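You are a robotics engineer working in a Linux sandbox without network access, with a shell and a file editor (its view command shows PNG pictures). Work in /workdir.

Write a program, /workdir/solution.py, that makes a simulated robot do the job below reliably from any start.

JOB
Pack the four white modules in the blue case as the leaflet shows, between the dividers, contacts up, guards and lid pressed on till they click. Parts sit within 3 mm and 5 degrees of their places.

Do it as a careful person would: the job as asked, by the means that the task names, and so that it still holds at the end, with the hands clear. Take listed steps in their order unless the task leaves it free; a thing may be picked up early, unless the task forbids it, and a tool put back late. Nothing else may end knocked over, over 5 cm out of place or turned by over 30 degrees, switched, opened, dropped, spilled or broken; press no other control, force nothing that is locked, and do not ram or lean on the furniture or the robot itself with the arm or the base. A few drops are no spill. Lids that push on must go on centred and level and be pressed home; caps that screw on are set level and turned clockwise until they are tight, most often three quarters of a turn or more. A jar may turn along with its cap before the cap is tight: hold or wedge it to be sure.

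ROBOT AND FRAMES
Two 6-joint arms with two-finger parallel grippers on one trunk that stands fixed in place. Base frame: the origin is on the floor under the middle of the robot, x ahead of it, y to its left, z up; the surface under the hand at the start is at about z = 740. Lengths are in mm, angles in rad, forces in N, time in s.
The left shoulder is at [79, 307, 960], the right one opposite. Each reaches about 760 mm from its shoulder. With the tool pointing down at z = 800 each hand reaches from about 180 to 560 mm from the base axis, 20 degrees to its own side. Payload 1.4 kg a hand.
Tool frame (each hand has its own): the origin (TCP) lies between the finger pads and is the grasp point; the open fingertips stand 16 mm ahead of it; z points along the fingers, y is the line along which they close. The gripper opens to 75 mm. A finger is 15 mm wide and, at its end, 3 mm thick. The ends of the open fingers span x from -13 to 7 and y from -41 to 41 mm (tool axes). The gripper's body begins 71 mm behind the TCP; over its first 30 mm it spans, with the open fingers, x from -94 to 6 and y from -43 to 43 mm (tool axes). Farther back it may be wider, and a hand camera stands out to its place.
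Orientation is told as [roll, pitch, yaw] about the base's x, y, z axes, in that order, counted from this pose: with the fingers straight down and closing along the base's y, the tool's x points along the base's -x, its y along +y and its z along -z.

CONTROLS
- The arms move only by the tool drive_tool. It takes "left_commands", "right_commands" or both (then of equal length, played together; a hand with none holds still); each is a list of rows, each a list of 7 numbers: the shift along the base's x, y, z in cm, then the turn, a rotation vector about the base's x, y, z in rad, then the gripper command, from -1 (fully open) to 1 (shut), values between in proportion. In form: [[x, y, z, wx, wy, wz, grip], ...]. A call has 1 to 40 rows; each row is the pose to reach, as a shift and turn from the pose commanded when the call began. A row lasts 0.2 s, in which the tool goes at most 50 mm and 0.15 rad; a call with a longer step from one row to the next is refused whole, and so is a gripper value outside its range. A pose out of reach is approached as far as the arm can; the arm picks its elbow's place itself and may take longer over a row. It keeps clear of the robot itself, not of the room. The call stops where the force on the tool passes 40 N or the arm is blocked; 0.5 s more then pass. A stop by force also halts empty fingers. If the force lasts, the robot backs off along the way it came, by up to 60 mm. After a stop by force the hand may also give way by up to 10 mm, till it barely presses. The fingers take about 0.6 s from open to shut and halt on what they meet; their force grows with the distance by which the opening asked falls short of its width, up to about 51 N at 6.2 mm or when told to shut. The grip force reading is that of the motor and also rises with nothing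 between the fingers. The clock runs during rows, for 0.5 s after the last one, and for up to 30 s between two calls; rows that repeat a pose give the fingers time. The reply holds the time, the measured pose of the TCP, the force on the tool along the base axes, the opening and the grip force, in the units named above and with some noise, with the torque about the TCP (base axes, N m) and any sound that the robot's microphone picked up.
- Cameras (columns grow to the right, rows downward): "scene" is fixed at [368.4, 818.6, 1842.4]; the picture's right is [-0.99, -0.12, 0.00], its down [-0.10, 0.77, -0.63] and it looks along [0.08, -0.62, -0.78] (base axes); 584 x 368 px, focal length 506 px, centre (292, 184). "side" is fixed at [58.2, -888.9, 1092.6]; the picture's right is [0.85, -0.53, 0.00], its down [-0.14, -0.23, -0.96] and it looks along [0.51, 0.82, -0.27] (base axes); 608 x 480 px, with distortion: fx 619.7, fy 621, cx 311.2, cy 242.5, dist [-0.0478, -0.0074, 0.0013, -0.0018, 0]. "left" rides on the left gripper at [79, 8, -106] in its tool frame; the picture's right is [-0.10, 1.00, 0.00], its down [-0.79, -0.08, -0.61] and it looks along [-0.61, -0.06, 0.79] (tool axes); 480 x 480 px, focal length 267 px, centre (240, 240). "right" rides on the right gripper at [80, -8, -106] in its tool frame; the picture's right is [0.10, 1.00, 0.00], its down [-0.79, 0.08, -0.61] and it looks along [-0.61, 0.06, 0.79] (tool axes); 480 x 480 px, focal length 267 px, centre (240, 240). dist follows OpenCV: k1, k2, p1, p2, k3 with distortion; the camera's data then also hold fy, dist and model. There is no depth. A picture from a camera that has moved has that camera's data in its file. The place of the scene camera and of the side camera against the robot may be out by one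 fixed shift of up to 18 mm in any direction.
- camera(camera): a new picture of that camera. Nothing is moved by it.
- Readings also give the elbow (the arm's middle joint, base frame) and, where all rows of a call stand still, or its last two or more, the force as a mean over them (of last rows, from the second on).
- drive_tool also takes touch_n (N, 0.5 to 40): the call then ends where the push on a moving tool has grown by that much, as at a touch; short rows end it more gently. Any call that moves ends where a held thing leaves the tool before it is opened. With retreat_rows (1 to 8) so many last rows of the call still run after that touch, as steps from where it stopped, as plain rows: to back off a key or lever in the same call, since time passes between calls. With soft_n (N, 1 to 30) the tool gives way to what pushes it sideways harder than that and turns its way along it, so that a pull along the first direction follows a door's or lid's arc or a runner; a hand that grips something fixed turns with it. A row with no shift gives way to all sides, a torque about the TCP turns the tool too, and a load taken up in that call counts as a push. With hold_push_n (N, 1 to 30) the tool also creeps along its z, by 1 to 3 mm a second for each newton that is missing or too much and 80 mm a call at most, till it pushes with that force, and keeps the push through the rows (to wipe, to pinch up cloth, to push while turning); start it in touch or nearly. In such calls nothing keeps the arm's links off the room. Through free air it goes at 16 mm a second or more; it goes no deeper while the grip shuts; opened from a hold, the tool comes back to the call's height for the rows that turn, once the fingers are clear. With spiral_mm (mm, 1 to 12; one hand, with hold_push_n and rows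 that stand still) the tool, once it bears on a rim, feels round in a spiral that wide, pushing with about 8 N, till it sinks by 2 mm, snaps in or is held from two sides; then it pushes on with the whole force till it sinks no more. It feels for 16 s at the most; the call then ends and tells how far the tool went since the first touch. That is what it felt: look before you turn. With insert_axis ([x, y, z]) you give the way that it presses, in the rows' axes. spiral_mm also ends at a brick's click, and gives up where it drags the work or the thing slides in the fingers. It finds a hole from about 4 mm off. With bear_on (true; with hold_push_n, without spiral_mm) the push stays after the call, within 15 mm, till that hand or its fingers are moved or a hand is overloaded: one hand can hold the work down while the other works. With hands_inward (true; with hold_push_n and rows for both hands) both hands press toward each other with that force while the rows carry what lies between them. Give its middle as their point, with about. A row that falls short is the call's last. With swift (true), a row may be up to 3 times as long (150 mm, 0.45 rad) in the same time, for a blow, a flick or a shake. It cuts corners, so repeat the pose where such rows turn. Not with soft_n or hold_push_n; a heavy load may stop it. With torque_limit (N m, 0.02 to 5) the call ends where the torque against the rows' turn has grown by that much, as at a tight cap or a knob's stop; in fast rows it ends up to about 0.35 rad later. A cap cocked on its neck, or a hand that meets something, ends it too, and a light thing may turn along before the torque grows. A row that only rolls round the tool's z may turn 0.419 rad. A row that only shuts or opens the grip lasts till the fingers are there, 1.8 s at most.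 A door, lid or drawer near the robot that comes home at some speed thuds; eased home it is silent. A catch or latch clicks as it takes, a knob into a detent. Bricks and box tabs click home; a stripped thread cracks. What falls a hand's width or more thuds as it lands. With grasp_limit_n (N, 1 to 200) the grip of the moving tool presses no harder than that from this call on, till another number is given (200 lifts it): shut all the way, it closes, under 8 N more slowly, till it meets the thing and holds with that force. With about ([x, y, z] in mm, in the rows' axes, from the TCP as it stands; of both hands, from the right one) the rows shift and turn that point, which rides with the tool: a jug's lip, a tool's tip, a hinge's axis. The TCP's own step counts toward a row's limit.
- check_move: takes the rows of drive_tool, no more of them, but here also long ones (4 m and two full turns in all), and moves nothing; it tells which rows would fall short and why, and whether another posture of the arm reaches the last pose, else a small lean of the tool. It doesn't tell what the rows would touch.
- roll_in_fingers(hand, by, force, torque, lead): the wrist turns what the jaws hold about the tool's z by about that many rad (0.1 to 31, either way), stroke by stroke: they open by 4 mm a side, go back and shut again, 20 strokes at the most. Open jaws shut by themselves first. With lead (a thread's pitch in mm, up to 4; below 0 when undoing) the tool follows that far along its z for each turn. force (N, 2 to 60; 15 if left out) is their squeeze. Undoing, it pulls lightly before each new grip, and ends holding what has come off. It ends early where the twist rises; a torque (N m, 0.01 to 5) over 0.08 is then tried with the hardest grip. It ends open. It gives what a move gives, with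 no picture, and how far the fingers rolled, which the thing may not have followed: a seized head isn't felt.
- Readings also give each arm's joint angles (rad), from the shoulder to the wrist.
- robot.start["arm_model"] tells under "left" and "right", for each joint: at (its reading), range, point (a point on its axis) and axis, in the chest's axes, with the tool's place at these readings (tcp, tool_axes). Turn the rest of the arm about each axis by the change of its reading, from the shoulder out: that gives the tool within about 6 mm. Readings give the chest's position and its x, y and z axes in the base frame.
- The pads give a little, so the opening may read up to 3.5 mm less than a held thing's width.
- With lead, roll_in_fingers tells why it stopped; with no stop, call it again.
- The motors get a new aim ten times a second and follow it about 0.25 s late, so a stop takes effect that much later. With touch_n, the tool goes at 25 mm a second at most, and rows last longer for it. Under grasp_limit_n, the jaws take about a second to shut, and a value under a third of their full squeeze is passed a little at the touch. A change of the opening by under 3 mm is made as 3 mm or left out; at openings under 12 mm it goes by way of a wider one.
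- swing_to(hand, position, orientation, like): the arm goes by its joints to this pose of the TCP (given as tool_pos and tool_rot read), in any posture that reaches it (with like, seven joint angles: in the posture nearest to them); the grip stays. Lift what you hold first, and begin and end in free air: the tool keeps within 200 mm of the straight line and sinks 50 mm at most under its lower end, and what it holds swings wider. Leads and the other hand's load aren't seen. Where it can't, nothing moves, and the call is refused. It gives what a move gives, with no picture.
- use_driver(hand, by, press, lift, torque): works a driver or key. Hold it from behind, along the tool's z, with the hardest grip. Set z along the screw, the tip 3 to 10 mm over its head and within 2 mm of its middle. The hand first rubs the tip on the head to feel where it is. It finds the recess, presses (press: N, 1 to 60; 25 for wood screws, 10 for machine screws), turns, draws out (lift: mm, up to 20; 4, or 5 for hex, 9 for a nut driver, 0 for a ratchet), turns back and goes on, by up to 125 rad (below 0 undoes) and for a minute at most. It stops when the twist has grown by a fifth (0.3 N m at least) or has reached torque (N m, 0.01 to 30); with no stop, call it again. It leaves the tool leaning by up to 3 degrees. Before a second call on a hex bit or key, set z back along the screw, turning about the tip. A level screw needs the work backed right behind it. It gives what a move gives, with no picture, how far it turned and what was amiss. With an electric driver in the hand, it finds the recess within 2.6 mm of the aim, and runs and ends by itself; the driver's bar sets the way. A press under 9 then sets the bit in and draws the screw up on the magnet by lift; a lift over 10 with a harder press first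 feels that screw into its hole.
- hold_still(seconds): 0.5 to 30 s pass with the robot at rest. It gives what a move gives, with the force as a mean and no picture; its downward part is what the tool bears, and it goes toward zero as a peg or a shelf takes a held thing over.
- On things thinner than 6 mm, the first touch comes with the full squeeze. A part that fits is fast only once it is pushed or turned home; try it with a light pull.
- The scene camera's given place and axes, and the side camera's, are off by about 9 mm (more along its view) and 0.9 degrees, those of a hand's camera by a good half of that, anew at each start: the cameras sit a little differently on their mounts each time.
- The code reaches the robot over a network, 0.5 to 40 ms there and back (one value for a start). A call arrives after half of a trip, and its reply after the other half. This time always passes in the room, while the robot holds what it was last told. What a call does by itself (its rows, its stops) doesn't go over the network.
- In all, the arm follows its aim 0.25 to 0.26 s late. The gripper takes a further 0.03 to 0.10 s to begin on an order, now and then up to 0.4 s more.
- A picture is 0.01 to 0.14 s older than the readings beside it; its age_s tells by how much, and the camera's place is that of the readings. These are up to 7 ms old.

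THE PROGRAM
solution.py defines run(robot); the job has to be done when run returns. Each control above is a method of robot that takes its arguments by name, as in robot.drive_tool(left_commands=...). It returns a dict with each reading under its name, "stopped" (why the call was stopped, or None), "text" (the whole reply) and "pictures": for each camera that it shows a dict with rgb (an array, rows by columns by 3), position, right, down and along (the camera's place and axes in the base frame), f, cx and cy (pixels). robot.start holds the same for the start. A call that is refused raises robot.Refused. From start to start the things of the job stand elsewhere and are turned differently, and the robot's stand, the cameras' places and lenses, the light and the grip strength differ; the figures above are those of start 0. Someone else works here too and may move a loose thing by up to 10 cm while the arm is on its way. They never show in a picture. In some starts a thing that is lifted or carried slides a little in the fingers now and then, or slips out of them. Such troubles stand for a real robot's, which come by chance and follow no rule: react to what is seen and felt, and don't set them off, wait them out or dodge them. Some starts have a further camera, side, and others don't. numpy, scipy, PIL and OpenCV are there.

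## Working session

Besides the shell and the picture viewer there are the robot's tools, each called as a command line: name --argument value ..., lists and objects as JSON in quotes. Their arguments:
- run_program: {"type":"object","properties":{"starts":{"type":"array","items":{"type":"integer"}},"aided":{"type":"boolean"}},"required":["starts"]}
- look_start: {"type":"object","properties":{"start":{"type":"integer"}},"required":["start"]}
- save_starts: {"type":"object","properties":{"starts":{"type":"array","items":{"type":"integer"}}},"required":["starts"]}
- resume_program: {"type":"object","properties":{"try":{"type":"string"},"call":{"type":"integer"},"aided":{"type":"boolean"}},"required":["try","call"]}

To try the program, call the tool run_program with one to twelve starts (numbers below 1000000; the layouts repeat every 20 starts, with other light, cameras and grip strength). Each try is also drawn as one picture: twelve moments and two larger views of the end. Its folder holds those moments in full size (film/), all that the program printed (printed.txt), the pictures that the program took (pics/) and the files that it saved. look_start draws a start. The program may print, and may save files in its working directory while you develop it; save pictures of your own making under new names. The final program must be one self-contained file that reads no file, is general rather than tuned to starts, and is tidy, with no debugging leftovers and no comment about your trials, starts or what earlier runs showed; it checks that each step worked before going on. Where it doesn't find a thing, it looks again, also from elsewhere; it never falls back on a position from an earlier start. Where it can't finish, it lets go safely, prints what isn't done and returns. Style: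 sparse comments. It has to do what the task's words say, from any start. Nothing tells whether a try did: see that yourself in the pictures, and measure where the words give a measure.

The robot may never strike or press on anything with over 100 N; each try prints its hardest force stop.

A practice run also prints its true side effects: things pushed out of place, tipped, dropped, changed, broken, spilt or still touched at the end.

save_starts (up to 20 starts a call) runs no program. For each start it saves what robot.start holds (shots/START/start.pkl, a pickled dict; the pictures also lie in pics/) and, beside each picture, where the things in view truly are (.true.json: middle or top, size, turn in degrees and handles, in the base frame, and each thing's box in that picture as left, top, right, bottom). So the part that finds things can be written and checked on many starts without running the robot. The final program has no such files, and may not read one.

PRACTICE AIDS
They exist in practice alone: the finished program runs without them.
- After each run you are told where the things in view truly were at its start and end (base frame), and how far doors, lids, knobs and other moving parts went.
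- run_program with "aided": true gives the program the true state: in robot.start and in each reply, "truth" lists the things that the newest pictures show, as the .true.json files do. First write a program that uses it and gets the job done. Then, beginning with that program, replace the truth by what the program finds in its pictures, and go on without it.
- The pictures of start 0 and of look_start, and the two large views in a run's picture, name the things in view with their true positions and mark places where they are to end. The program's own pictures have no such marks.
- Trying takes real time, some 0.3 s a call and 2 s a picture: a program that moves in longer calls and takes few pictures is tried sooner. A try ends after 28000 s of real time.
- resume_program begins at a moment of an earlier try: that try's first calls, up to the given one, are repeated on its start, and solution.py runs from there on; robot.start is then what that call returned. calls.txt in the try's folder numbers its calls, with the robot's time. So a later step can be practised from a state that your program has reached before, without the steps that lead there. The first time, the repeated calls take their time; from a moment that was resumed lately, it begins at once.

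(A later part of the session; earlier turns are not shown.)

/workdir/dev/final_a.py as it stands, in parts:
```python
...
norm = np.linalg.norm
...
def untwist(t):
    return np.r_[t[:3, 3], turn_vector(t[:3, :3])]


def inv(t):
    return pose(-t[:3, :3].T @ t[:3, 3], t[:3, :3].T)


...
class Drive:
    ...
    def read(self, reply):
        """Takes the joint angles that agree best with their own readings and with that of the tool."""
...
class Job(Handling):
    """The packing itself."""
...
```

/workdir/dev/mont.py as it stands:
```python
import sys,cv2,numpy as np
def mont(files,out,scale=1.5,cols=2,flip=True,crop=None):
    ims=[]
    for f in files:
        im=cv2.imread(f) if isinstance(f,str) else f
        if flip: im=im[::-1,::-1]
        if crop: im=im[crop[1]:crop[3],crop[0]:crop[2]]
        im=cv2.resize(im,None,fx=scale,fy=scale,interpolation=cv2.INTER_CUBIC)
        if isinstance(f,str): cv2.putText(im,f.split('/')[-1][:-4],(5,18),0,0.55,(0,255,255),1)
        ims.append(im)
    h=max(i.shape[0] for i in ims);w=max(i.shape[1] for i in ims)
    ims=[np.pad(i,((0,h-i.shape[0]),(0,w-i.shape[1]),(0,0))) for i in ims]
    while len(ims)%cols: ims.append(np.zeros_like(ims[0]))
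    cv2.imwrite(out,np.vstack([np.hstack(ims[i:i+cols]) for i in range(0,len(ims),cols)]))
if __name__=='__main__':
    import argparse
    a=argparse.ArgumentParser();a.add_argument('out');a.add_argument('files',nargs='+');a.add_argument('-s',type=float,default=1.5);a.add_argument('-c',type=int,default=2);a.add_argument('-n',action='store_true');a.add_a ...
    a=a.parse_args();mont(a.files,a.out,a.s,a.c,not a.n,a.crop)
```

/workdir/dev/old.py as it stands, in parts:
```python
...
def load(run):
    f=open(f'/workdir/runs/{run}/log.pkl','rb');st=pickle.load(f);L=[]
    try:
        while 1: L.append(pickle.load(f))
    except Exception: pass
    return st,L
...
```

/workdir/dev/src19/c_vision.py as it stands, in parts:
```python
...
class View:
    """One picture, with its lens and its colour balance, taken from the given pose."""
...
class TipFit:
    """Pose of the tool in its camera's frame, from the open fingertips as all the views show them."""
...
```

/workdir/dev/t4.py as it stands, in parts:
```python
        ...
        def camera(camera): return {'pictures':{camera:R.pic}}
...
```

```bash
cd /workdir && cat src/c_vision.py && cat src/e_filter.py
```

```text
# Mean and spread of each colour as log(R/G), log(B/G) and log brightness against the bench.
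PALETTE = np.array([
    [-0.66, -0.30, -0.1, 0.22, 0.13, 0.6], [-0.75, 0.62, -0.5, 0.35, 0.22, 0.7], [1.55, 0.0, -0.2, 0.5, 0.25, 0.6],
    [0.12, -1.3, 0.3, 0.15, 0.5, 0.5], [-0.02, -0.04, 0.6, 0.12, 0.12, 0.4], [-0.03, 0.0, 0.1, 0.13, 0.13, 0.45],
    [0.0, 0.0, -0.9, 0.15, 0.15, 0.5], [0.22, -0.65, -0.2, 0.17, 0.35, 0.6], [0.0, 0.0, -0.7, 0.15, 0.15, 0.5]])


def chroma(rgb):
    log = np.log(np.maximum(rgb, 0) + 8.0)
    return np.stack([log[..., 0] - log[..., 1], log[..., 2] - log[..., 1], np.log(np.maximum(rgb.mean(-1), 0) + 8.0)], -1)


class View:
    """One picture, with its lens and its colour balance, taken from the given pose."""

    def __init__(self, picture, camera):
        self.rgb, self.camera = picture['rgb'].astype(np.float32), camera
        self.f, self.middle = picture['f'], np.array([picture['cx'], picture['cy']]) - 0.5
        c = chroma(self.rgb[::4, ::4]).reshape(-1, 3)
        bench = c[(c[:, 0] < -0.3) & (c[:, 1] < -0.1) & (c[:, 1] > -0.7)]
        self.cast = np.array([0, 0, 4.6])
        if len(bench) > 50:
            self.cast = np.r_[np.median(bench[:, :2], 0) - PALETTE[GREEN, :2], np.percentile(bench[:, 2], 70)]

    def project(self, points):
        return self.middle + self.f * points[..., :2] / np.maximum(points[..., 2:], 1.0)

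    def rays(self, pixels):
        return np.concatenate([(pixels - self.middle) / self.f, np.ones_like(pixels[..., :1])], -1)

    def ground(self, pixels, z=TABLE):
        rays = self.rays(pixels) @ self.camera[:3, :3].T
        return self.camera[:3, 3] + rays * (z - self.camera[2, 3]) / np.minimum(rays[..., 2:], -0.05)

    def sample(self, pixels):
        p = pixels.astype(np.float32)
        return cv2.remap(self.rgb, p[..., 0], p[..., 1], cv2.INTER_CUBIC, borderMode=cv2.BORDER_REPLICATE)

    def inside(self, pixels, margin=4):
        return ((pixels > margin) & (pixels < np.array(self.rgb.shape[1::-1]) - 1 - margin)).all(-1)

    def likeness(self, rgb, colour):
        spec = PALETTE[colour]
        z = (chroma(rgb) - self.cast - spec[..., :3]) / spec[..., 3:]
        return 1 / (1 + ((z * z).sum(-1) / 6) ** 3)

    def cover(self, scene):
        """Pixels that the shapes of a scene take up."""
        mask = np.zeros(self.rgb.shape[:2], np.uint8)
        for shape, t in scene:
            for corners, _ in shape.solids:
                points = apply(t, corners)
                if points[:, 2].min() > 5:
                    cv2.fillConvexPoly(mask, cv2.convexHull(self.project(points).round().astype(np.int32)), 1)
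        return cv2.dilate(mask, np.ones((5, 5), np.uint8)) > 0


def trace(scene, rays):
    """Nearest surface along camera rays; scene holds (shape, pose in the camera's frame)."""
    depth, colour, normal = np.full(len(rays), np.inf), np.full(len(rays), GREEN), np.zeros((len(rays), 3))
    for shape, t in scene:
        d, c, n = shape.cast(-t[:3, :3].T @ t[:3, 3], rays @ t[:3, :3])
        hit = d < depth
        depth[hit], colour[hit], normal[hit] = d[hit], c[hit], n[hit] @ t[:3, :3].T
    return depth, colour, normal


class Edges:
    """The edge points of one shape that a view should show, and what lies on either side of them."""

    def __init__(self, view, shape, t, others):
        points, tangents = apply(t, shape.points), shape.tangents @ t[:3, :3].T
        pixels = view.project(points)
        along = view.project(points + tangents) - pixels
        stretch = norm(along, axis=1) + 1e-9
        keep = np.flatnonzero(view.inside(pixels) & (points[:, 2] > 20) & (stretch > 0.2 * view.f / points[:, 2]))
        scene = [(shape, t), *others]
        keep = keep[trace(scene, view.rays(pixels[keep]))[0] > points[keep, 2] - 0.3]
        along = along[keep] / stretch[keep, None]
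        across = along[:, ::-1] * (1, -1)
        _, colours, normals = trace(scene, view.rays(np.vstack([pixels[keep] + s * across for s in (-2.5, -0.3, 0.3, 2.5)])))
        (far_a, a, b, far_b), (fn_a, n_a, n_b, fn_b) = colours.reshape(4, -1), normals.reshape(4, -1, 3)
        up = view.camera[2, :3]
        shade = (n_b - n_a) @ up
        crease = (a == b) & (np.abs(shade) > 0.6) & (np.abs((fn_a - n_a) @ up) < 0.1) & (np.abs((fn_b - n_b) @ up) < 0.1)
        good = ((a != b) | crease) & (a == far_a) & (b == far_b)
        good &= ~np.isin(a, (HAND, BROWN)) & ~np.isin(b, (HAND, BROWN))
        good &= np.isin(np.arange(len(keep)), np.unique(pixels[keep] // 1.5, axis=0, return_index=True)[1])
        self.view, self.points = view, shape.points[keep[good]]
        self.along, self.across, self.sides = along[good], across[good], (a[good], b[good])
        self.shade = np.where(crease, np.sign(shade), 0)[good]

    def measure(self, t, reach):
        """Finds each edge within reach pixels of where the pose puts it, and tells which are not in deep shade."""
        view = self.view
        pixels = view.project(apply(t, self.points))
        if not len(pixels):
            return pixels, np.zeros(0), np.zeros(0, bool)
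        steps = np.arange(-reach - 3, reach + 3.1, 0.5)
        line = pixels[:, None] + steps[:, None] * self.across[:, None]
        rgb = sum(view.sample(line + s * self.along[:, None]) for s in (-1, 0, 1)) / 3
        before, after = (rgb[:, 1:-11] + rgb[:, 2:-10]) / 2, (rgb[:, 10:-2] + rgb[:, 11:-1]) / 2
        slope = norm(rgb[:, 2:] - rgb[:, :-2], axis=2)
        left, peak, right = slope[:, 4:-6], slope[:, 5:-5], slope[:, 6:-4]
        step = after - before
        score = view.likeness(before, self.sides[0][:, None]) * view.likeness(after, self.sides[1][:, None])
        score *= np.clip(norm(step, axis=2) / np.where(self.shade, 25, 40)[:, None] - 0.3, 0, 1)
        score *= (peak >= left) & (peak > right) & (step.sum(2) * self.shade[:, None] >= 0)
        place = steps[6:-6] + 0.25 * (right - left) / np.maximum(2 * peak - left - right, 1e-6)
        best = (score * np.sqrt(peak) * np.exp(-0.5 * (steps[6:-6] / reach) ** 2)).argmax(1)
        rows = np.arange(len(best))
        weight = score[rows, best] * np.where(self.shade, 0.4, 1.0)
        lit = np.log(rgb.mean(2).max(1) + 8) > view.cast[2] - 0.45
        return pixels + np.clip(place[rows, best], -99, 99)[:, None] * self.across, weight * (weight > 0.08), lit

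    def residuals(self, t, found):
        """Offsets from the found edges, and their slopes for a twist in the shape's frame."""
        points = apply(t, self.points)
        offset = ((self.view.project(points) - found) * self.across).sum(1)
        z = np.maximum(points[:, 2:], 1.0)
        g = np.c_[self.across, -(self.across * points[:, :2] / z).sum(1)] * self.view.f / z @ t[:3, :3]
        return offset, np.c_[g, np.cross(self.points, g)]


class Fit:
    """Pose of a shape in the camera's frame, and what its edges tell about that pose."""

    def __init__(self, shape, guess):
        self.shape, self.pose = shape, guess

    def search(self, view, others, reach):
        self.edges = Edges(view, self.shape, self.pose, others)
        self.found, self.weight, self.lit = self.edges.measure(self.pose, reach)

    def weigh(self, scale):
        offset, slopes = self.edges.residuals(self.pose, self.found)
        w = self.weight / (1 + (offset / scale) ** 2) ** 2 / max(scale, 0.8) ** 2
        self.information, self.pull = slopes.T * w @ slopes, -slopes.T @ (w * offset)
        hit, outline = (self.weight > 0) & (np.abs(offset) < 1.0), self.edges.shade == 0
        self.hits, self.expected = (hit & outline).sum(), ((hit | self.lit) & outline).sum()


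def share(fits):
    return sum(fit.hits for fit in fits) / max(sum(fit.expected for fit in fits), 1)


def fit_together(view, items, doubt, others):
    """Fits (shape, guess) pairs from coarse to fine; doubt is their joint covariance (mm, rad; each shape's axes)."""
    fits, prior, reaches = [Fit(*item) for item in items], np.linalg.inv(doubt), []
    for fit, variance in zip(fits, np.diag(doubt).reshape(-1, 6)):
        spread = np.sqrt(variance[:3].max() + variance[3:].max() * fit.shape.radius ** 2 / 2)
        reaches.append(np.clip(2 * spread * view.f / max(apply(fit.pose, fit.shape.centre)[2], 80), 4, 28))
    stages = np.geomspace(reaches, 2, int(np.log2(max(reaches))) + 1).round()
    for stage in [*stages, stages[-1]]:
        for fit, reach in zip(fits, stage):
            fit.search(view, others + [(other.shape, other.pose) for other in fits if other is not fit], reach)
        for scales in np.geomspace(stage, stage / 4, 5):
            for fit, scale in zip(fits, scales):
                fit.weigh(scale)
            moved = np.concatenate([untwist(inv(guess) @ fit.pose) for fit, (_, guess) in zip(fits, items)])
            steps = np.linalg.solve(block_diag(*(fit.information for fit in fits)) + prior,
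                                    np.concatenate([fit.pull for fit in fits]) - prior @ moved)
            for fit, step in zip(fits, steps.reshape(-1, 6)):
                fit.pose = fit.pose @ twist(step)
    for fit in fits:
        fit.weigh(0.5)
    return fits


class Finder:
    """Finds a shape by its colours among the pixels that nothing known accounts for."""

    def __init__(self, view, shape, rests, known):
        self.view, self.shape, self.rests = view, shape, rests
        self.main, self.period = (YELLOW, 2 * np.pi) if shape.name == RACK.name else (shape.colours[0], np.pi)
        self.maps = {c: (view.likeness(view.rgb, c) - 0.5) * ~view.cover(known) for c in {*shape.colours, GREEN}}
        spots = view.ground(np.moveaxis(np.indices(view.rgb.shape[:2])[::-1], 0, -1).astype(float), TABLE + 25)
        self.open = (self.maps[self.main] > 0.1) & (np.abs(spots[..., :2] - (480, -170)) < (340, 680)).all(-1)

    def match(self, t, window):
        """Slides the shape, as it would look at this pose, over a window (left, top, right, bottom)."""
        view, local = self.view, inv(self.view.camera) @ t
        outline = view.project(apply(local, self.shape.box))
        step = int(np.clip(np.ptp(outline, axis=0).max() // 55, 1, 12))
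        low, high = (np.floor(f(outline, axis=0) / step).astype(int) + pad for f, pad in ((np.min, -4), (np.max, 5)))
        if (high - low).max() > 150:
            return -1.0, t
        grid = np.stack(np.meshgrid(*map(np.arange, low, high)), -1) * float(step)
        colour = trace([(self.shape, local)], view.rays(grid.reshape(-1, 2)))[1].reshape(grid.shape[:2])
        body = colour != GREEN
        band = (cv2.dilate(body.astype(np.uint8), np.ones((7, 7), np.uint8)) > 0) & ~body
        middle = view.project(apply(local, self.shape.centre))
        first, last = (np.round((np.array(w) - middle) / step).astype(int) for w in (window[:2], window[2:]))
        area = np.stack(np.meshgrid(*map(np.arange, low + first, high + last)), -1).astype(np.float32) * step
        parts = [(c, colour == c, np.sqrt((colour == c).sum() / body.sum())) for c in np.unique(colour[body])]
        parts = [(c, part, weight / sum(p[2] for p in parts)) for c, part, weight in parts]
        score = sum(weight * cv2.matchTemplate(cv2.remap(self.maps[c].astype(np.float32), area, None, cv2.INTER_NEAREST),
                                               (part / part.sum()).astype(np.float32), cv2.TM_CCORR)
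                    for c, part, weight in parts + [(self.main, band, -0.5), (GREEN, band, 0.3)])
        _, best, _, place = cv2.minMaxLoc(score)
        centre = apply(t, self.shape.centre)
        return best, pose(view.ground(middle + (first + place) * step, centre[2]) - centre) @ t

    def around(self, t, pixels):
        middle = self.view.project(apply(inv(self.view.camera) @ t, self.shape.centre))
        return *(middle - pixels), *(middle + pixels)

    def guesses(self):
        """Yields likely poses, the largest patches of colour first."""
        view, period = self.view, self.period
        for _ in range(8):
            patches = cv2.morphologyEx(self.open.astype(np.uint8), cv2.MORPH_OPEN, np.ones((3, 3), np.uint8))
            count, labels, stats, middles = cv2.connectedComponentsWithStats(patches)
            if count < 2 or stats[1:, 4].max() < 80:
                return
            k = 1 + stats[1:, 4].argmax()
            window = *(stats[k, :2] - 12), *(stats[k, :2] + stats[k, 2:4] + 12)
            matches = []
            for rest in self.rests:
                x, y, _ = view.ground(middles[k], TABLE + apply(rest, self.shape.centre)[2])
                matches += [self.match(flat_pose(x, y, yaw) @ rest, window) for yaw in np.arange(0, period, np.pi / 14)]
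            matches = sorted(matches, key=lambda m: -m[0])[:3]
            for turns in ((-0.15, 0, 0.15), (-0.06, 0, 0.06)):
                trials = [pose(t[:3, 3], turn((0, 0, yaw)) @ t[:3, :3]) for _, t in matches for yaw in turns]
                matches = [max((self.match(t, self.around(t, 12)) for t in trials), key=lambda m: m[0])]
            score, t = matches[0]
            taken = view.cover([(self.shape, inv(view.camera) @ t)])
            self.open &= ~taken if score > 0.42 and (taken & (labels == k)).sum() > 50 else labels != k
            if score > 0.42:
                yield t
                for colour_map in self.maps.values():
                    colour_map[taken] = 0


class TipFit:
    """Pose of the tool in its camera's frame, from the open fingertips as all the views show them."""

    def __init__(self, views, guess, opening):
        view, self.pose, self.found = views[0], guess, False
        tips, found = np.array([(6.3, way * (opening / 2 + 1.2), FINGERTIP) for way in (-1, 1)]), []
        for tip in tips:
            plane = tip + np.stack(np.meshgrid(0, np.arange(-22, 22, 0.25), np.arange(-36, 25, 0.25)), -1)[:, 0]
            pixels = view.project(apply(guess, plane))
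            patches = [v.sample(pixels) for v in views]
            dark = np.all([v.likeness(rgb, HAND) > 0.3 for v, rgb in zip(views, patches)], axis=0)
            if not dark[:, 0].any():
                return
            for rgb in patches:
                dark &= rgb.mean(2) < 1.45 * np.percentile(rgb.mean(2)[:, :20][dark[:, :20]], 75) + 10
            labels = cv2.connectedComponents(dark.astype(np.uint8))[1]
            across, along = np.nonzero(labels == 1 + np.bincount(labels[:, 0], minlength=2)[1:].argmax())
            found.append(pixels[round(across[along > along.max() - 8].mean()), along.max()])
        prior, step = np.diag(np.repeat([10, 0.01], 3) ** -2.0), np.zeros(6)
        for _ in range(5):
            self.pose = self.pose @ twist(step)
            pixels = [view.project(apply(self.pose @ twist(v), tips)).ravel() for v in np.eye(7, 6) * 1e-3]
            slopes, miss = (np.array(pixels[:6]) - pixels[6]).T / 1e-3, np.ravel(found) - pixels[6]
            self.information, self.pull = slopes.T @ slopes, slopes.T @ miss
            step = np.linalg.solve(self.information + prior, self.pull - prior @ untwist(inv(guess) @ self.pose))
        self.found = norm(miss) < 3 and norm(self.pose[:3, 3] - guess[:3, 3]) < 18
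STATES = 150
LYING = np.array([40, 40, 0.3, 0.002, 0.002, 0.5])
SHIFTED = np.array([3, 3, 0.1, 0.001, 0.001, 0.03])
SLID = np.array([1.5, 0.5, 1.5, 0.008, 0.03, 0.008])
SEATED = np.array([0.8, 0.5, 1.0, 0.012, 0.012, 0.01])


class Filter:
    """Kalman filter over the errors of the arms, of their cameras and of all that they see."""

    def __init__(self):
        self.doubt, self.members, self.used = np.zeros((STATES, STATES)), [], 0

    def enrol(self, member, count):
        self.members.append(member)
        self.used += count
        return np.arange(self.used - count, self.used)

    def loosen(self, slots, spread, keep=1.0):
        self.doubt[slots] *= keep
        self.doubt[:, slots] *= keep
        self.doubt[slots, slots] += np.square(spread)

    def relate(self, camera, thing):
        """Pose of a thing in the camera's frame, its slopes and the least error of a fit."""
        (eye, eye_slopes), (t, slopes) = camera.locate(), thing.locate()
        seen = inv(eye) @ t
        return seen, adjoint(inv(t)) @ (slopes - eye_slopes), self.floor(seen, thing)

    @staticmethod
    def floor(seen, thing):
        """What a fit gets wrong however many edges it has: mostly its depth and its tilt against the line of sight."""
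        if not isinstance(thing, Thing):
            return np.zeros((6, 6))
        sight = inv(seen)[:3, 3] - thing.shape.centre
        distance, size = norm(sight), thing.shape.radius
        along = np.outer(sight, sight) / distance ** 2
        blur = 0.1 + distance / 1500
        floor = np.zeros((6, 6))
        floor[:3, :3] = blur ** 2 * (np.eye(3) + (2 * distance / size) ** 2 * along)
        floor[3:, 3:] = (blur / size) ** 2 * (np.eye(3) + 8 * (np.eye(3) - along))
        shift = adjoint(pose(thing.shape.centre))
        return shift @ floor @ shift.T

    def weigh(self, camera, thing, fit):
        expected, slopes, floor = self.relate(camera, thing)
        doubt = slopes @ self.doubt @ slopes.T + floor
        evidence = fit.information @ untwist(inv(expected) @ fit.pose) + fit.pull
        return slopes, doubt, evidence, np.linalg.inv(np.eye(6) + fit.information @ doubt)

    def surprise(self, camera, thing, fit):
        _, doubt, evidence, damping = self.weigh(camera, thing, fit)
        return damping @ evidence @ doubt @ damping @ evidence

    def update(self, camera, thing, fit):
        slopes, _, evidence, damping = self.weigh(camera, thing, fit)
        gain = self.doubt @ slopes.T @ damping
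        self.doubt -= gain @ fit.information @ slopes @ self.doubt
        self.doubt = (self.doubt + self.doubt.T) / 2
        change = gain @ evidence
        for member in self.members:
            member.correct(change[member.slots])


class Thing:
    """Something with a pose on the bench, on another thing or in a hand."""

    def __init__(self, filter_, shape):
        self.filter, self.shape, self.slots = filter_, shape, filter_.enrol(self, 6)
        self.parent, self.local, self.known, self.sightings = None, np.eye(4), False, 0

    def put(self, parent, local, spread):
        self.parent, self.local, self.known = parent, local, True
        self.filter.loosen(self.slots, spread, keep=0)

    def loosen(self, spread):
        self.filter.loosen(self.slots, spread)

    def correct(self, change):
        self.local = self.local @ twist(change)

    def locate(self):
        t, slopes = self.parent.locate() if self.parent else (np.eye(4), np.zeros((6, STATES)))
        t = t @ self.local
        slopes[:, self.slots] = adjoint(t)
        return t, slopes

    @property
    def pose(self):
        return self.parent.pose @ self.local if self.parent else self.local

    @property
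    def root(self):
        """The thing on the bench or in a hand that this one moves with."""
        return self.parent.root if isinstance(self.parent, Thing) else self

    @property
    def stray(self):
        """How far it may have moved unseen."""
        return SHIFTED if self.parent is None else SLID if self.root is self else 0.3 * SEATED


class Arm(Drive):
    """A drive whose true pose is learnt from its camera: joint offsets, sag and a share that comes and goes."""

    def __init__(self, robot, side, filter_):
        super().__init__(robot, side)
        self.filter, self.slots, self.errors = filter_, filter_.enrol(self, 18), np.zeros((3, 6))
        filter_.loosen(self.slots, np.r_[np.full(6, 0.04), 0, np.full(4, 0.003), 0, np.full(6, 0.002)])
        self.seen_at = self.q
        picture = robot.start['pictures'][side]
        axes = Rotation.from_matrix(np.array([picture[way] for way in ('right', 'down', 'along')]).T).as_matrix()
        self.camera = Thing(filter_, None)
        self.camera.put(self, inv(self.pose) @ pose(picture['position'], axes), np.repeat([4.5, 0.008], 3))

    def correct(self, change):
        self.errors += change.reshape(3, 6)

    def bias(self, q):
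        return self.errors[0] + self.errors[1] * (self.linkage.load(q) - USUAL_LOAD) + self.errors[2] + self.slack

    def tool(self, q):
        return self.linkage.chain(q + self.bias(q))[0]

    @property
    def pose(self):
        return self.tool(self.q)

    def locate(self):
        t, points, axes = self.linkage.chain(self.q + self.bias(self.q))
        slopes, joints = np.zeros((6, STATES)), np.vstack([np.cross(points, axes).T, axes.T])
        slopes[:, self.slots] = np.hstack([joints, joints * (self.linkage.load(self.q) - USUAL_LOAD), joints])
        return t, slopes

    def age(self):
        """The passing share of the errors fades as the arm moves."""
        keep = np.exp(-np.abs(self.q - self.seen_at).sum() / 0.8)
        self.errors[2] *= keep
        self.filter.loosen(self.slots[12:], np.full(6, 0.002 * np.sqrt(1 - keep ** 2)), keep)
        self.seen_at = self.q

    def solve(self, tool, margin=0.0):
        q = self.linkage.solve(tool, margin=-0.2)
        if q is None:
            return None
        q = q - self.bias(q)
        return q if self.linkage.allows(q, margin) else None
```

```bash
cd /workdir && cat dev/n.sh dev/sh.py dev/lib.py dev/replay.py | head -120; cat runs/031_start176/notes.txt; cat runs/031_start176/calls.txt; ls runs/031_start176 runs/031_start176/pics
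```

```text
# n.sh RUN from to : notes
awk -v a=${2:-0} -v b=${3:-99999} '$1+0>=a && $1+0<=b && $1+0>0' /workdir/runs/$1/notes.txt | grep -v '~~' | sed 's/  */ /g;s/\[ /[/g;s/\(\.[0-9]\)[0-9]/\1/g' | cut -c1-130
# sh.py RUN call [call..] [-s scale] [-c x0 y0 x1 y1] [-n]: fits of the run's own code (or -n: present code) at these pictures
exec(open('/workdir/dev/lib.py').read());exec(open('/workdir/dev/old.py').read())
a=sys.argv[2:];sc=1.1;crop=None
if '-s' in a: i=a.index('-s');sc=float(a[i+1]);del a[i:i+2]
if '-c' in a: i=a.index('-c');crop=list(map(int,a[i+1:i+5]));del a[i:i+5]
ims=[]
for c in a:
    run=sys.argv[1]
    if ':' in c: run,c=c.split(':')
    J,v=world_at(run,int(c));J.case.known=J.case.sightings>0;F=[];_f=J.fit
    J.fit=lambda *x:(F.append(_f(*x)),F[-1])[1]
    roots=[t for t in J.known() if t.root is t and norm(t.pose[:3,3]-v.camera[:3,3])<420]
    if roots: J.measure(v,roots)
    best=max(F,key=share) if F else []
    print(v.call,v.hand.side,label(best));ims.append(picture(v,best,str(v.call),sc,crop))
mont(ims,'/workdir/view/a.png',1,min(len(ims),3 if sc<=1.2 or crop else 2),False)
import glob,pickle,sys,time,os
sys.path.insert(0,'/workdir/dev')
for f in sorted(glob.glob('/workdir/src/*.py')): exec(compile(open(f).read(),f,'exec'))
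np.set_printoptions(precision=1,suppress=True,linewidth=170)
from mont import mont
from layouts import layout
def draw(view,fits,scale=2):
    im=cv2.resize(view.rgb.astype(np.uint8)[:,:,::-1],None,fx=scale,fy=scale,interpolation=cv2.INTER_CUBIC)
    im=np.clip(255*(im/255.)**.75,0,255).astype(np.uint8)
    for f in fits:
        px=view.project(apply(f.pose,f.edges.points));off=f.edges.residuals(f.pose,f.found)[0]
        for p,w,o in zip(px,f.weight,off):
            col=(0,255,0) if w>0 and abs(o)<.5 else (0,255,255) if w>0 and abs(o)<1 else (255,0,255) if w>0 else (0,0,255)
            cv2.circle(im,tuple(np.round(((p+.5)*scale-.5)*8).astype(int)),6,col,-1,cv2.LINE_AA,3)
    return im[::-1,::-1].copy()
def label(fits): return ' '.join('%s%d/%d'%(f.shape.name[:2],f.hits,f.expected) for f in fits if f.expected)
def picture(view,fits,text,scale=1.1,crop=None):
    im=draw(view,fits,scale)
    if crop: im=im[int(crop[1]*scale):int(crop[3]*scale),int(crop[0]*scale):int(crop[2]*scale)].copy()
    cv2.putText(im,text,(5,18),0,.45,(0,255,255));return im
# usage: from a script: exec(lib); exec(replay); J=replay(run, upto)
def load(run):
    f=open(glob.glob(f'/workdir/runs/{run}*')[0]+'/log.pkl','rb') if not os.path.exists(f'/workdir/runs/{run}') else open(f'/workdir/runs/{run}/log.pkl','rb')
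    st=pickle.load(f);L=[]
    try:
        while 1: L.append(pickle.load(f))
    except Exception: pass
    return st,L
class End(BaseException): pass
class Play:
    Refused=KeyError
    def __init__(s,run,upto=10**9): s.start,s.L=load(run);s.upto=min(upto,len(s.L))
    def __getattr__(s,name):
        def call(**k):
            if len(LOG)>=s.upto: raise End
            n,k0,e=s.L[len(LOG)]
            if n!=name or ('camera' in k and k!=k0) or set(k)!=set(k0): print('DIVERGED at',len(LOG),n,name);raise End
            LOG.append(name);e=dict(e)
            if 'pictures' in e: e['pictures']={c:{**p,'rgb':cv2.imdecode(p['rgb'],1)} for c,p in e['pictures'].items()}
            return e
        return call
os.chdir('/workdir/view')
_src=open('/workdir/dev/rec.py').read()
exec(_src[:_src.index('_run=run')].replace("del FITS[:-60]","del FITS[:-400]"))
def replay(run,upto=10**9):
    J=Job(Play(run,upto))
    try: J.work()
    except End: pass
    except Mishap as e: print('Mishap',e)
    return J
def show(calls,scale=1.5,cols=3,crop=None):
    ims=[]
    for c in calls:
        F=[f for f in FITS if f[0]==c]
        im=draw(F[0][1],[f[3] for f in F],scale)
        if crop: im=im[int(crop[1]*scale):int(crop[3]*scale),int(crop[0]*scale):int(crop[2]*scale)].copy()
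        cv2.putText(im,f'{c} '+' '.join('%s%.2f'%(f[2].name[:2],f[3].share) for f in F),(5,18),0,.55,(0,255,255));ims.append(im)
    mont(ims,'/workdir/view/a.png',1,cols,False)
26 real 29.59 cpu 1.75
1 0.8 s swing_to
2 1.5 s swing_to
3 3.7 s drive_tool
4 3.7 s camera
5 5.5 s drive_tool
6 5.5 s camera
7 10.0 s drive_tool
8 10.0 s camera
9 11.8 s drive_tool
10 11.9 s camera
11 16.3 s drive_tool
12 16.4 s camera
13 18.6 s drive_tool
14 18.6 s camera
15 23.5 s drive_tool
16 23.5 s camera
17 25.6 s drive_tool
18 25.6 s camera
19 30.1 s drive_tool
20 30.2 s camera
21 32.2 s drive_tool
22 32.3 s camera
23 35.2 s drive_tool
24 38.5 s drive_tool
25 39.9 s drive_tool
26 41.3 s drive_tool
runs/031_start176:
calls.txt
film
film.png
log.pkl
notes.txt
pics
printed.txt
solution.py
states.pkl

runs/031_start176/pics:
000_left.json
000_left.png
000_right.json
000_right.png
000_scene.json
000_scene.png
000_side.json
000_side.png
004_left.json
004_left.png
007_left.json
007_left.png
009_right.json
009_right.png
012_right.json
012_right.png
014_right.json
014_right.png
017_right.json
017_right.png
019_right.json
019_right.png
022_right.json
022_right.png
024_right.json
024_right.png
027_right.json
027_right.png
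```

```bash
cd /workdir && tail -25 runs/031_start161/notes.txt | cut -c1-200; echo; sed -n 1,60p runs/031_start163/notes.txt | cut -c1-200
```

```text
555 in True [-0.33 -0.39  3.02 -4.78  8.21 -4.22]
559 down 0.83 [ 0.25  0.05  0.58  1.51  0.2  -4.13]
560 push 5 [ 0.32  0.11  0.96  1.96 -0.39 -4.12]
561 push 10 [ 0.39 -0.13  0.68  1.58  0.12 -4.63]
562 push 15 [-0.21 -0.6  -0.52 -0.47  2.81 -4.67]
563 TEXT heard: snap
563 push 20 [-0.09 -0.53 -2.53 -1.12  3.66 -4.68]
563 pushed 1 [-0.09 -0.53 -2.53 -1.12  3.66 -4.68]
568 seated True [ 0.08  0.01  1.04 -0.4  -2.9  -0.09]
568 PACK guard left [453.53 215.06 739.11] [ 0.   -0.14  0.  ]
581 pick error [-0.39 -0.51  0.27 -0.    0.    0.  ] 1.65
582 watch [ 0.76 -0.44  2.62  0.14  1.6   0.02]
586   miss 586 r gu5/36 
586 hover [-416.93 -185.6   144.48  -25.44   92.74 1607.14]
586 MISHAP the left arm cannot reach its aim
586 MISHAP the left arm cannot reach its aim
587 MISHAP the left arm cannot reach its aim
588 MISHAP the left arm cannot reach its aim
589 MISHAP the left arm cannot reach its aim
590 MISHAP the left arm cannot reach its aim
591 MISHAP the left arm cannot reach its aim
592 MISHAP the left arm cannot reach its aim
593 MISHAP the left arm cannot reach its aim
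594 MISHAP the left arm cannot reach its aim
606 real 955.04 cpu 102.80

16   miss 16 r mo55/100 0.77
22   miss 22 r mo51/98 0.77
28 SLIDE right [[ 505.67 -157.73   -1.51] [ 425.33  -81.37   -1.54] [ 345.     -5.     -1.57]] [module guard guard]
28 ASIDE module right [ 371.52 -209.51] [ 299. -670.] [0. 0. 0.]
40 pick error [ 0.15  0.14 -0.59 -0.    0.   -0.  ] 1.88
49 SLIDE right [[ 505.21 -157.57   -1.52] [ 425.11  -81.29   -1.54] [ 345.     -5.     -1.57]] [guard guard]
49 ASIDE guard left [340.39 127.11] [359. 310.] [0. 0. 0.]
62 pick error [ 0.67  1.33 -0.19 -0.01  0.01  0.  ] 1.90
72 SLIDE right [[ 505.04 -158.18   -1.52] [ 425.02  -81.59   -1.54] [ 345.     -5.     -1.57]] [guard]
72 ASIDE guard left [373.6   25.16] [299. 210.] [0. 0. 0.]
86 pick error [-1.26  0.29 -0.47 -0.   -0.01 -0.  ] 1.31
95 SLIDE right [[ 504.92 -158.64   -1.52] [ 424.96  -81.82   -1.54] [ 345.     -5.     -1.57]] []
107 pick error [ 1.25  1.32  3.67 -0.    0.    0.  ] 1.51
114 PACK long divider left [580.06 151.7  748.27] [-0.22 -0.16  3.12]
128 pick error [-0.46  1.   -0.76 -0.01  0.   -0.  ] 0.91
137 watch [ 0.54 -0.66  2.51  0.61  1.28 -0.96]
140 hover [ 0.36  3.31 57.1  14.91  2.73 -3.9 ]
145 near [ -2.36  -2.3   49.04 -10.48  12.16  -6.25]
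152 aligned [-0.23 -0.38 43.57 -3.04  1.39  0.75]
156 in True [ 0.11  0.32 37.74  5.88 -9.3   0.29]
157 STOPPED stopped in row 4 (left hand): the held thing left the tool; the commanded pose is now the measured one
157 MISHAP the left arm did not get to its aim
157 DROPPED long divider [360.01  -3.82 767.09]
226 MISHAP a long divider cannot be found
230 real 371.96 cpu 53.82
```

```bash
cd /workdir && cat dev/old.py dev/mont.py && python3 - <<'E'
import cv2,glob,numpy as np
fs=['runs/031_start176/pics/000_right.png']+sorted(glob.glob('runs/031_start176/pics/0[0-2][1-9]_right.png'))[:5]
ims=[cv2.imread(f)[::-1,::-1] for f in fs]
cv2.imwrite('view/a.png',cv2.resize(np.vstack([np.hstack(ims[:3]),np.hstack(ims[3:6])]),None,fx=.9,fy=.9))
E
```

```text
# snapshots of a run's own code at each picture; world_at() rebuilds them with the present code
import copy
def own(run):
    src=open(f'/workdir/runs/{run}/solution.py').read();ns={};os.chdir('/workdir/view')
    exec(compile(src[:src.index('_run=run')].replace("del FITS[:-60]","del FITS[:-400]"),run,'exec'),ns);return ns
def load(run):
    f=open(f'/workdir/runs/{run}/log.pkl','rb');st=pickle.load(f);L=[]
    try:
        while 1: L.append(pickle.load(f))
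    except Exception: pass
    return st,L
class End(BaseException): pass
class Play:
    Refused=KeyError
    def __init__(s,run,LOG,upto=10**9): s.start,s.L=load(run);s.upto=min(upto,len(s.L));s.LOG=LOG
    def __getattr__(s,name):
        def call(**k):
            if len(s.LOG)>=s.upto: raise End
            n,k0,e=s.L[len(s.LOG)]
            if n!=name or ('camera' in k and k!=k0) or set(k)!=set(k0): print('DIVERGED at',len(s.LOG),n,name);raise End
            s.LOG.append(name);e=dict(e)
            if 'pictures' in e: e['pictures']={c:{**p,'rgb':cv2.imdecode(p['rgb'],1)} for c,p in e['pictures'].items()}
            return e
        return call
def state_of(J):
    T=J.things;ref=lambda p:None if p is None else T.index(p) if p in T else p.side
    return copy.deepcopy(dict(doubt=J.filter.doubt,front=J.front,things=[(ref(t.parent),t.local,t.known,t.sightings) for t in T],
        hands=[{**{k:getattr(h,k) for k in('q','errors','slack','width','seen_at')},'cam':h.camera.local,'held':ref(h.held)} for h in J.hands]))
def snaps(run):
    p=f'/workdir/runs/{run}/snaps.pkl'
    if os.path.exists(p.replace('snaps','states')):
        f=open(p.replace('snaps','states'),'rb');S={}
        try:
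            while 1: c,side,s=pickle.load(f);d=np.zeros((STATES,STATES));n=len(s['doubt']);d[:n,:n]=s['doubt'];s['doubt']=d;S[c]=(side,s)
        except EOFError: return S
    if not os.path.exists(p):
        ns=own(run);S={};old=ns['World'].snap
        def snap(s,h):
            v=old(s,h);S[len(ns['LOG'])]=(h.side,state_of(s));return v
        ns['World'].snap=snap
        try: ns['Job'](Play(run,ns['LOG'])).work()
        except (End,Exception) as e: pass
        pickle.dump(S,open(p,'wb'))
    return pickle.load(open(p,'rb'))
_C={}
def world_at(run,call):
    if run not in _C: _C[run]=(*load(run),snaps(run))
    st,L,S=_C[run];call=max(c for c in S if c<=call);side,s=S[call];s=copy.deepcopy(s)
    class R: start=st
    J=Job(R);H={h.side:h for h in J.hands};ref=lambda r:None if r is None else H[r] if r in H else J.things[r]
    J.filter.doubt=s['doubt'];J.front=s['front']
    for t,(p,l,k,n) in zip(J.things,s['things']): t.parent,t.local,t.known,t.sightings=ref(p),l,k,n
    for h,d in zip(J.hands,s['hands']):
        h.camera.local=d.pop('cam');h.held=ref(d.pop('held'));h.__dict__.update(d)
    p=L[call-1][2]['pictures'][side];view=View({**p,'rgb':cv2.imdecode(p['rgb'],1)},H[side].camera.pose);view.hand=H[side];view.call=call
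    return J,view
import sys,cv2,numpy as np
def mont(files,out,scale=1.5,cols=2,flip=True,crop=None):
    ims=[]
    for f in files:
        im=cv2.imread(f) if isinstance(f,str) else f
        if flip: im=im[::-1,::-1]
        if crop: im=im[crop[1]:crop[3],crop[0]:crop[2]]
        im=cv2.resize(im,None,fx=scale,fy=scale,interpolation=cv2.INTER_CUBIC)
        if isinstance(f,str): cv2.putText(im,f.split('/')[-1][:-4],(5,18),0,0.55,(0,255,255),1)
        ims.append(im)
    h=max(i.shape[0] for i in ims);w=max(i.shape[1] for i in ims)
    ims=[np.pad(i,((0,h-i.shape[0]),(0,w-i.shape[1]),(0,0))) for i in ims]
    while len(ims)%cols: ims.append(np.zeros_like(ims[0]))
    cv2.imwrite(out,np.vstack([np.hstack(ims[i:i+cols]) for i in range(0,len(ims),cols)]))
if __name__=='__main__':
    import argparse
    a=argparse.ArgumentParser();a.add_argument('out');a.add_argument('files',nargs='+');a.add_argument('-s',type=float,default=1.5);a.add_argument('-c',type=int,default=2);a.add_argument('-n',action='store_true');a.add_argument('--crop',type=int,nargs=4)
    a=a.parse_args();mont(a.files,a.out,a.s,a.c,not a.n,a.crop)
```

View /workdir/view/a.png

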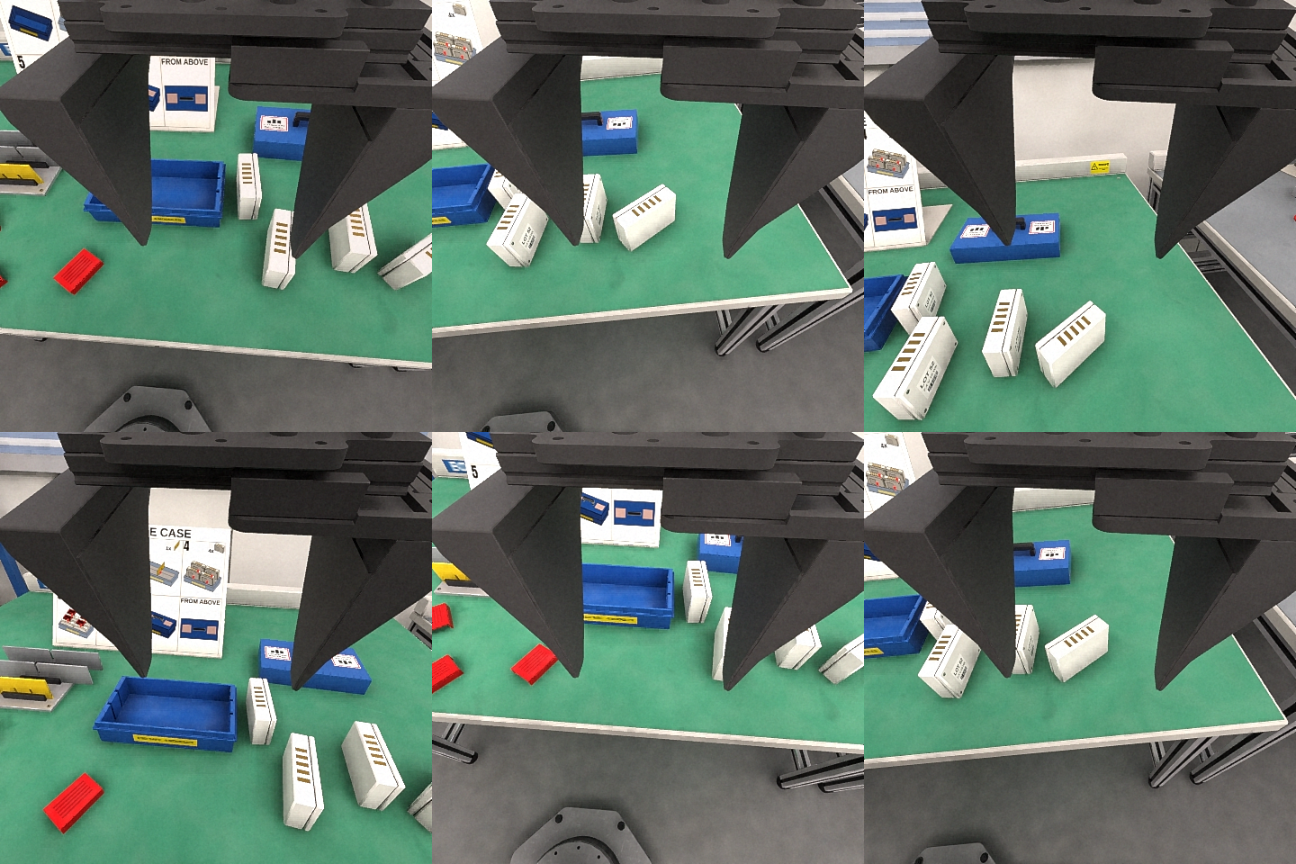

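```bash
cd /workdir && cat > dev/tip.py <<'E'
exec(open('/workdir/dev/lib.py').read());exec(open('/workdir/dev/old.py').read())
import inspect
def views_of(run,side,n):
    st,L=load(run)
    class R: start=st
    J=Job(R);h={x.side:x for x in J.hands}[side]
    V=[View(st['pictures'][side],np.eye(4))]
    for name,k,e in L:
        if name=='camera' and k['camera']==side and len(V)<n:
            p=e['pictures'][side];V.append(View({**p,'rgb':cv2.imdecode(p['rgb'],1)},np.eye(4)))
    return J,h,V
if __name__=='__main__':
    src=open('/workdir/src/c_vision.py').read();src=src[src.index('class TipFit'):]
    src=src.replace("        self.found = norm(miss)","        self.miss,self.px,self.shift=miss,found,untwist(inv(guess)@self.pose)\n        self.found = norm(miss)")
    exec(src)
    for run in sys.argv[1:]:
      for run in sorted(glob.glob(f'/workdir/runs/{run}*')):
        run=run.split('/')[-1];out=run
        for side in('left','right'):
            J,h,V=views_of(run,side,3)
            f=TipFit(V,inv(h.camera.local),h.width)
            out+=f' | {side[0]} {f.found} '+(f'miss {norm(f.miss):.1f} {f.shift*np.repeat([1,1e3],3)}' if hasattr(f,'miss') else '')
        print(out)
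E
python3 dev/tip.py 031 029 030
```

```text
031_start160 | l True miss 0.1 [  3.5  -2.9 -10.8   0.6   0.1  -0.7] | r True miss 0.1 [ 0.9 -1.1 -2.4 -0.4  0.   0.7]
031_start161 | l True miss 0.4 [-9.4 -1.1 10.   1.4 -0.2 -2.5] | r True miss 0.1 [-4.2  5.8  2.9  0.4 -0.1 -0.8]
031_start162 | l True miss 0.1 [ 1.1 -0.8 -4.5  0.5  0.  -0.7] | r True miss 0.1 [-3.7  0.   2.3 -0.4 -0.1  0.8]
031_start163 | l True miss 0.3 [ 5.6 -0.7 -6.6  1.7  0.1 -2.8] | r True miss 0.2 [ 4.2 -4.8 -4.9  1.4  0.1 -2.2]
031_start164 | l True miss 0.3 [-1.1 -0.3  1.3  1.3 -0.  -2.2] | r True miss 0.1 [ 7.  -2.5 -5.6  0.4  0.1 -0.7]
031_start167 | l True miss 0.2 [ 2.8 -3.  -9.6  1.1  0.1 -1.5] | r True miss 0.7 [ 5.6  3.6 -1.3 -3.6  0.1  6.1]
031_start168 | l False miss 0.7 [  7.4  11.2 -26.6  -5.4   0.3   7.3] | r True miss 0.3 [ 5.6 -1.4 -3.3  1.6  0.1 -2.8]
031_start176 | l True miss 0.3 [ 0.2 -2.8  5.  -1.2 -0.   2.1] | r False miss 0.3 [ 13.1  -2.7 -14.6   1.5   0.3  -2.7]
029_start145 | l True miss 0.6 [-1.9  7.1 -2.3  3.2 -0.  -5.5] | r True miss 0.2 [ 3.1  1.1 -4.9  0.8  0.1 -1.5]
029_start149 | l False miss 2.4 [-12.9 -11.2  25.2   9.9  -0.4 -17.4] | r True miss 0.1 [ 5.  -4.3 -5.7 -0.3  0.1  0.7]
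029_start151 | l False miss 0.9 [-18.1  -8.   18.9   3.4  -0.4  -5.8] | r True miss 0.3 [ 7.2 -1.3 -4.9  1.5  0.1 -2.8]
029_start156 | l True miss 0.5 [ 2.6 -3.4  3.1  2.4  0.  -4.1] | r True miss 0.2 [-4.5  5.5  0.3 -1.1 -0.1  1.6]
030_start121 | l True miss 0.7 [-1.4  1.5 -3.3  3.8 -0.  -6.2] | r True miss 0.6 [-4.7 -3.8  1.2 -2.9 -0.1  4.7]
030_start125 | l True miss 0.6 [-6.   2.7  0.3  3.  -0.1 -4.9] | r True miss 0.0 [-1.9  8.4 -1.6 -0.2 -0.  -0. ]
030_start138 | l True miss 0.3 [ 7.5  0.8 -7.7  1.3  0.2 -2.1] | r True miss 0.2 [ 3.2  1.4  0.1 -1.3  0.1  2.1]
030_start140 | l True miss 0.4 [ 4.8 -0.3 -3.9 -2.   0.1  3.6] | r True miss 0.5 [-3.3 -0.4 -0.6  3.  -0.  -4.7]
030_start142 | l True miss 0.3 [-6.8 -2.3 -1.2  1.6 -0.1 -2.5] | r True miss 0.0 [-3.5  0.6 -2.6 -0.  -0.  -0. ]
030_start144 | l True miss 0.5 [-3.3  2.6 11.2 -2.1 -0.1  3.5] | r True miss 0.2 [ 0.7 -3.4 -0.4 -0.8  0.   1.5]
030_start156 | l True miss 0.5 [ 2.6 -3.4  3.1  2.4  0.  -4.1] | r True miss 0.2 [-4.5  5.5  0.3 -1.1 -0.1  1.6]
030_start99 | l True miss 0.2 [ 4.1  0.  -2.4  0.9  0.1 -1.4] | r True miss 0.2 [ -4.3  -0.7 -11.4  -1.2   0.    1.7]
```

```bash
cd /workdir && cat > dev/tip2.py <<'E'
exec(open('/workdir/dev/tip.py').read().split("if __name__")[0])
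src=open('/workdir/src/c_vision.py').read();src=src[src.index('class TipFit'):]
src=src.replace("        self.found = norm(miss)","        self.miss,self.px,self.shift=miss,found,untwist(inv(guess)@self.pose)\n        self.found = norm(miss)")
exec(src)
for run,side in (('031_start168','left'),('029_start149','left'),('029_start151','left'),('031_start176','right'),('031_start161','left'),('031_start160','left')):
    J,h,V=views_of(run,side,7)
    for n in range(3,8):
        f=TipFit(V[:n],inv(h.camera.local),h.width)
        print(run,side,n,f.found,f'miss {norm(f.miss):.1f} {f.shift*np.repeat([1,1e3],3)}',np.array(f.px).ravel())
E
python3 dev/tip2.py
```

```text
031_start168 left 3 False miss 0.7 [  7.4  11.2 -26.6  -5.4   0.3   7.3] [174.8 225.8 356.8 213.9]
031_start168 left 4 True miss 0.1 [-9.3  1.9 -0.6 -0.6 -0.1  0.8] [174.8 225.8 316.5 214.7]
031_start168 left 5 True miss 0.1 [-9.3  1.9 -0.6 -0.6 -0.1  0.8] [174.8 225.8 316.5 214.7]
031_start168 left 6 True miss 0.1 [-9.3  1.9 -0.6 -0.6 -0.1  0.8] [174.8 225.8 316.5 214.7]
031_start168 left 7 True miss 0.1 [-9.3  1.9 -0.6 -0.6 -0.1  0.8] [174.8 225.8 316.5 214.7]
029_start149 left 3 False miss 2.4 [-12.9 -11.2  25.2   9.9  -0.4 -17.4] [163.  216.8 281.3 200.8]
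029_start149 left 4 True miss 0.2 [-1.7 -2.8  3.1 -0.9 -0.   1.5] [163.  216.8 303.4 205.2]
029_start149 left 5 True miss 0.2 [-1.7 -2.8  3.1 -0.9 -0.   1.5] [163.  216.8 303.4 205.2]
029_start149 left 6 True miss 0.3 [-1.7 -2.8  3.  -1.3 -0.   2.2] [163.  216.8 303.5 205.4]
029_start149 left 7 True miss 2.0 [ -9.8  -3.5   6.  -10.7  -0.2  16. ] [167.1 223.2 301.1 217.4]
029_start151 left 3 False miss 0.9 [-18.1  -8.   18.9   3.4  -0.4  -5.8] [168.2 223.  289.7 210.9]
029_start151 left 4 True miss 0.4 [-4.   1.  -5.1 -2.1 -0.   3.3] [168.  223.6 315.6 212.3]
029_start151 left 5 True miss 0.4 [-4.   1.  -5.1 -2.1 -0.   3.3] [168.  223.6 315.6 212.3]
029_start151 left 6 True miss 0.9 [-12.    0.6  -2.4  -5.   -0.2   7.1] [172.2 232.1 312.8 223.1]
029_start151 left 7 True miss 0.9 [-12.    0.6  -2.4  -5.   -0.2   7.1] [172.2 232.1 312.8 223.1]
031_start176 right 3 False miss 0.3 [ 13.1  -2.7 -14.6   1.5   0.3  -2.7] [151.2 193.6 320.2 207.4]
031_start176 right 4 False miss 0.3 [ 13.1  -2.7 -14.6   1.5   0.3  -2.7] [151.2 193.6 320.2 207.4]
031_start176 right 5 False miss 0.3 [ 13.1  -2.7 -14.6   1.5   0.3  -2.7] [151.2 193.6 320.2 207.4]
031_start176 right 6 False miss 0.3 [ 13.1  -2.7 -14.6   1.5   0.3  -2.7] [151.2 193.6 320.2 207.4]
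031_start176 right 7 False miss 0.4 [ 13.1  -2.7 -14.7   1.9   0.3  -3.4] [151.1 193.8 320.2 207.4]
031_start161 left 3 True miss 0.4 [-9.4 -1.1 10.   1.4 -0.2 -2.5] [168.6 219.2 303.7 207. ]
031_start161 left 4 True miss 0.4 [-9.4 -1.1 10.   1.4 -0.2 -2.5] [168.6 219.2 303.7 207. ]
031_start161 left 5 True miss 0.2 [-9.7 -1.3 10.2  0.4 -0.2 -0.9] [168.6 219.2 303.3 207.6]
031_start161 left 6 False miss 1.1 [-18.   -1.7  12.4  -5.4  -0.4   7.7] [172.4 227.1 301.4 219.3]
031_start161 left 7 False miss 1.1 [-18.   -1.7  12.4  -5.4  -0.4   7.7] [172.4 227.1 301.4 219.3]
031_start160 left 3 True miss 0.1 [  3.5  -2.9 -10.8   0.6   0.1  -0.7] [153.  218.7 311.  205.2]
031_start160 left 4 True miss 0.2 [  3.5  -3.  -11.1   1.1   0.1  -1.5] [152.8 219.2 311.1 205.4]
031_start160 left 5 True miss 0.2 [  3.5  -2.9 -11.2   0.6   0.1  -0.7] [152.8 219.2 311.2 205.7]
031_start160 left 6 True miss 1.4 [-4.2 -3.7 -8.6 -8.4 -0.  12.7] [157.4 226.5 308.2 218.6]
031_start160 left 7 True miss 1.4 [-4.2 -3.7 -8.6 -8.4 -0.  12.7] [157.4 226.5 308.2 218.6]
```

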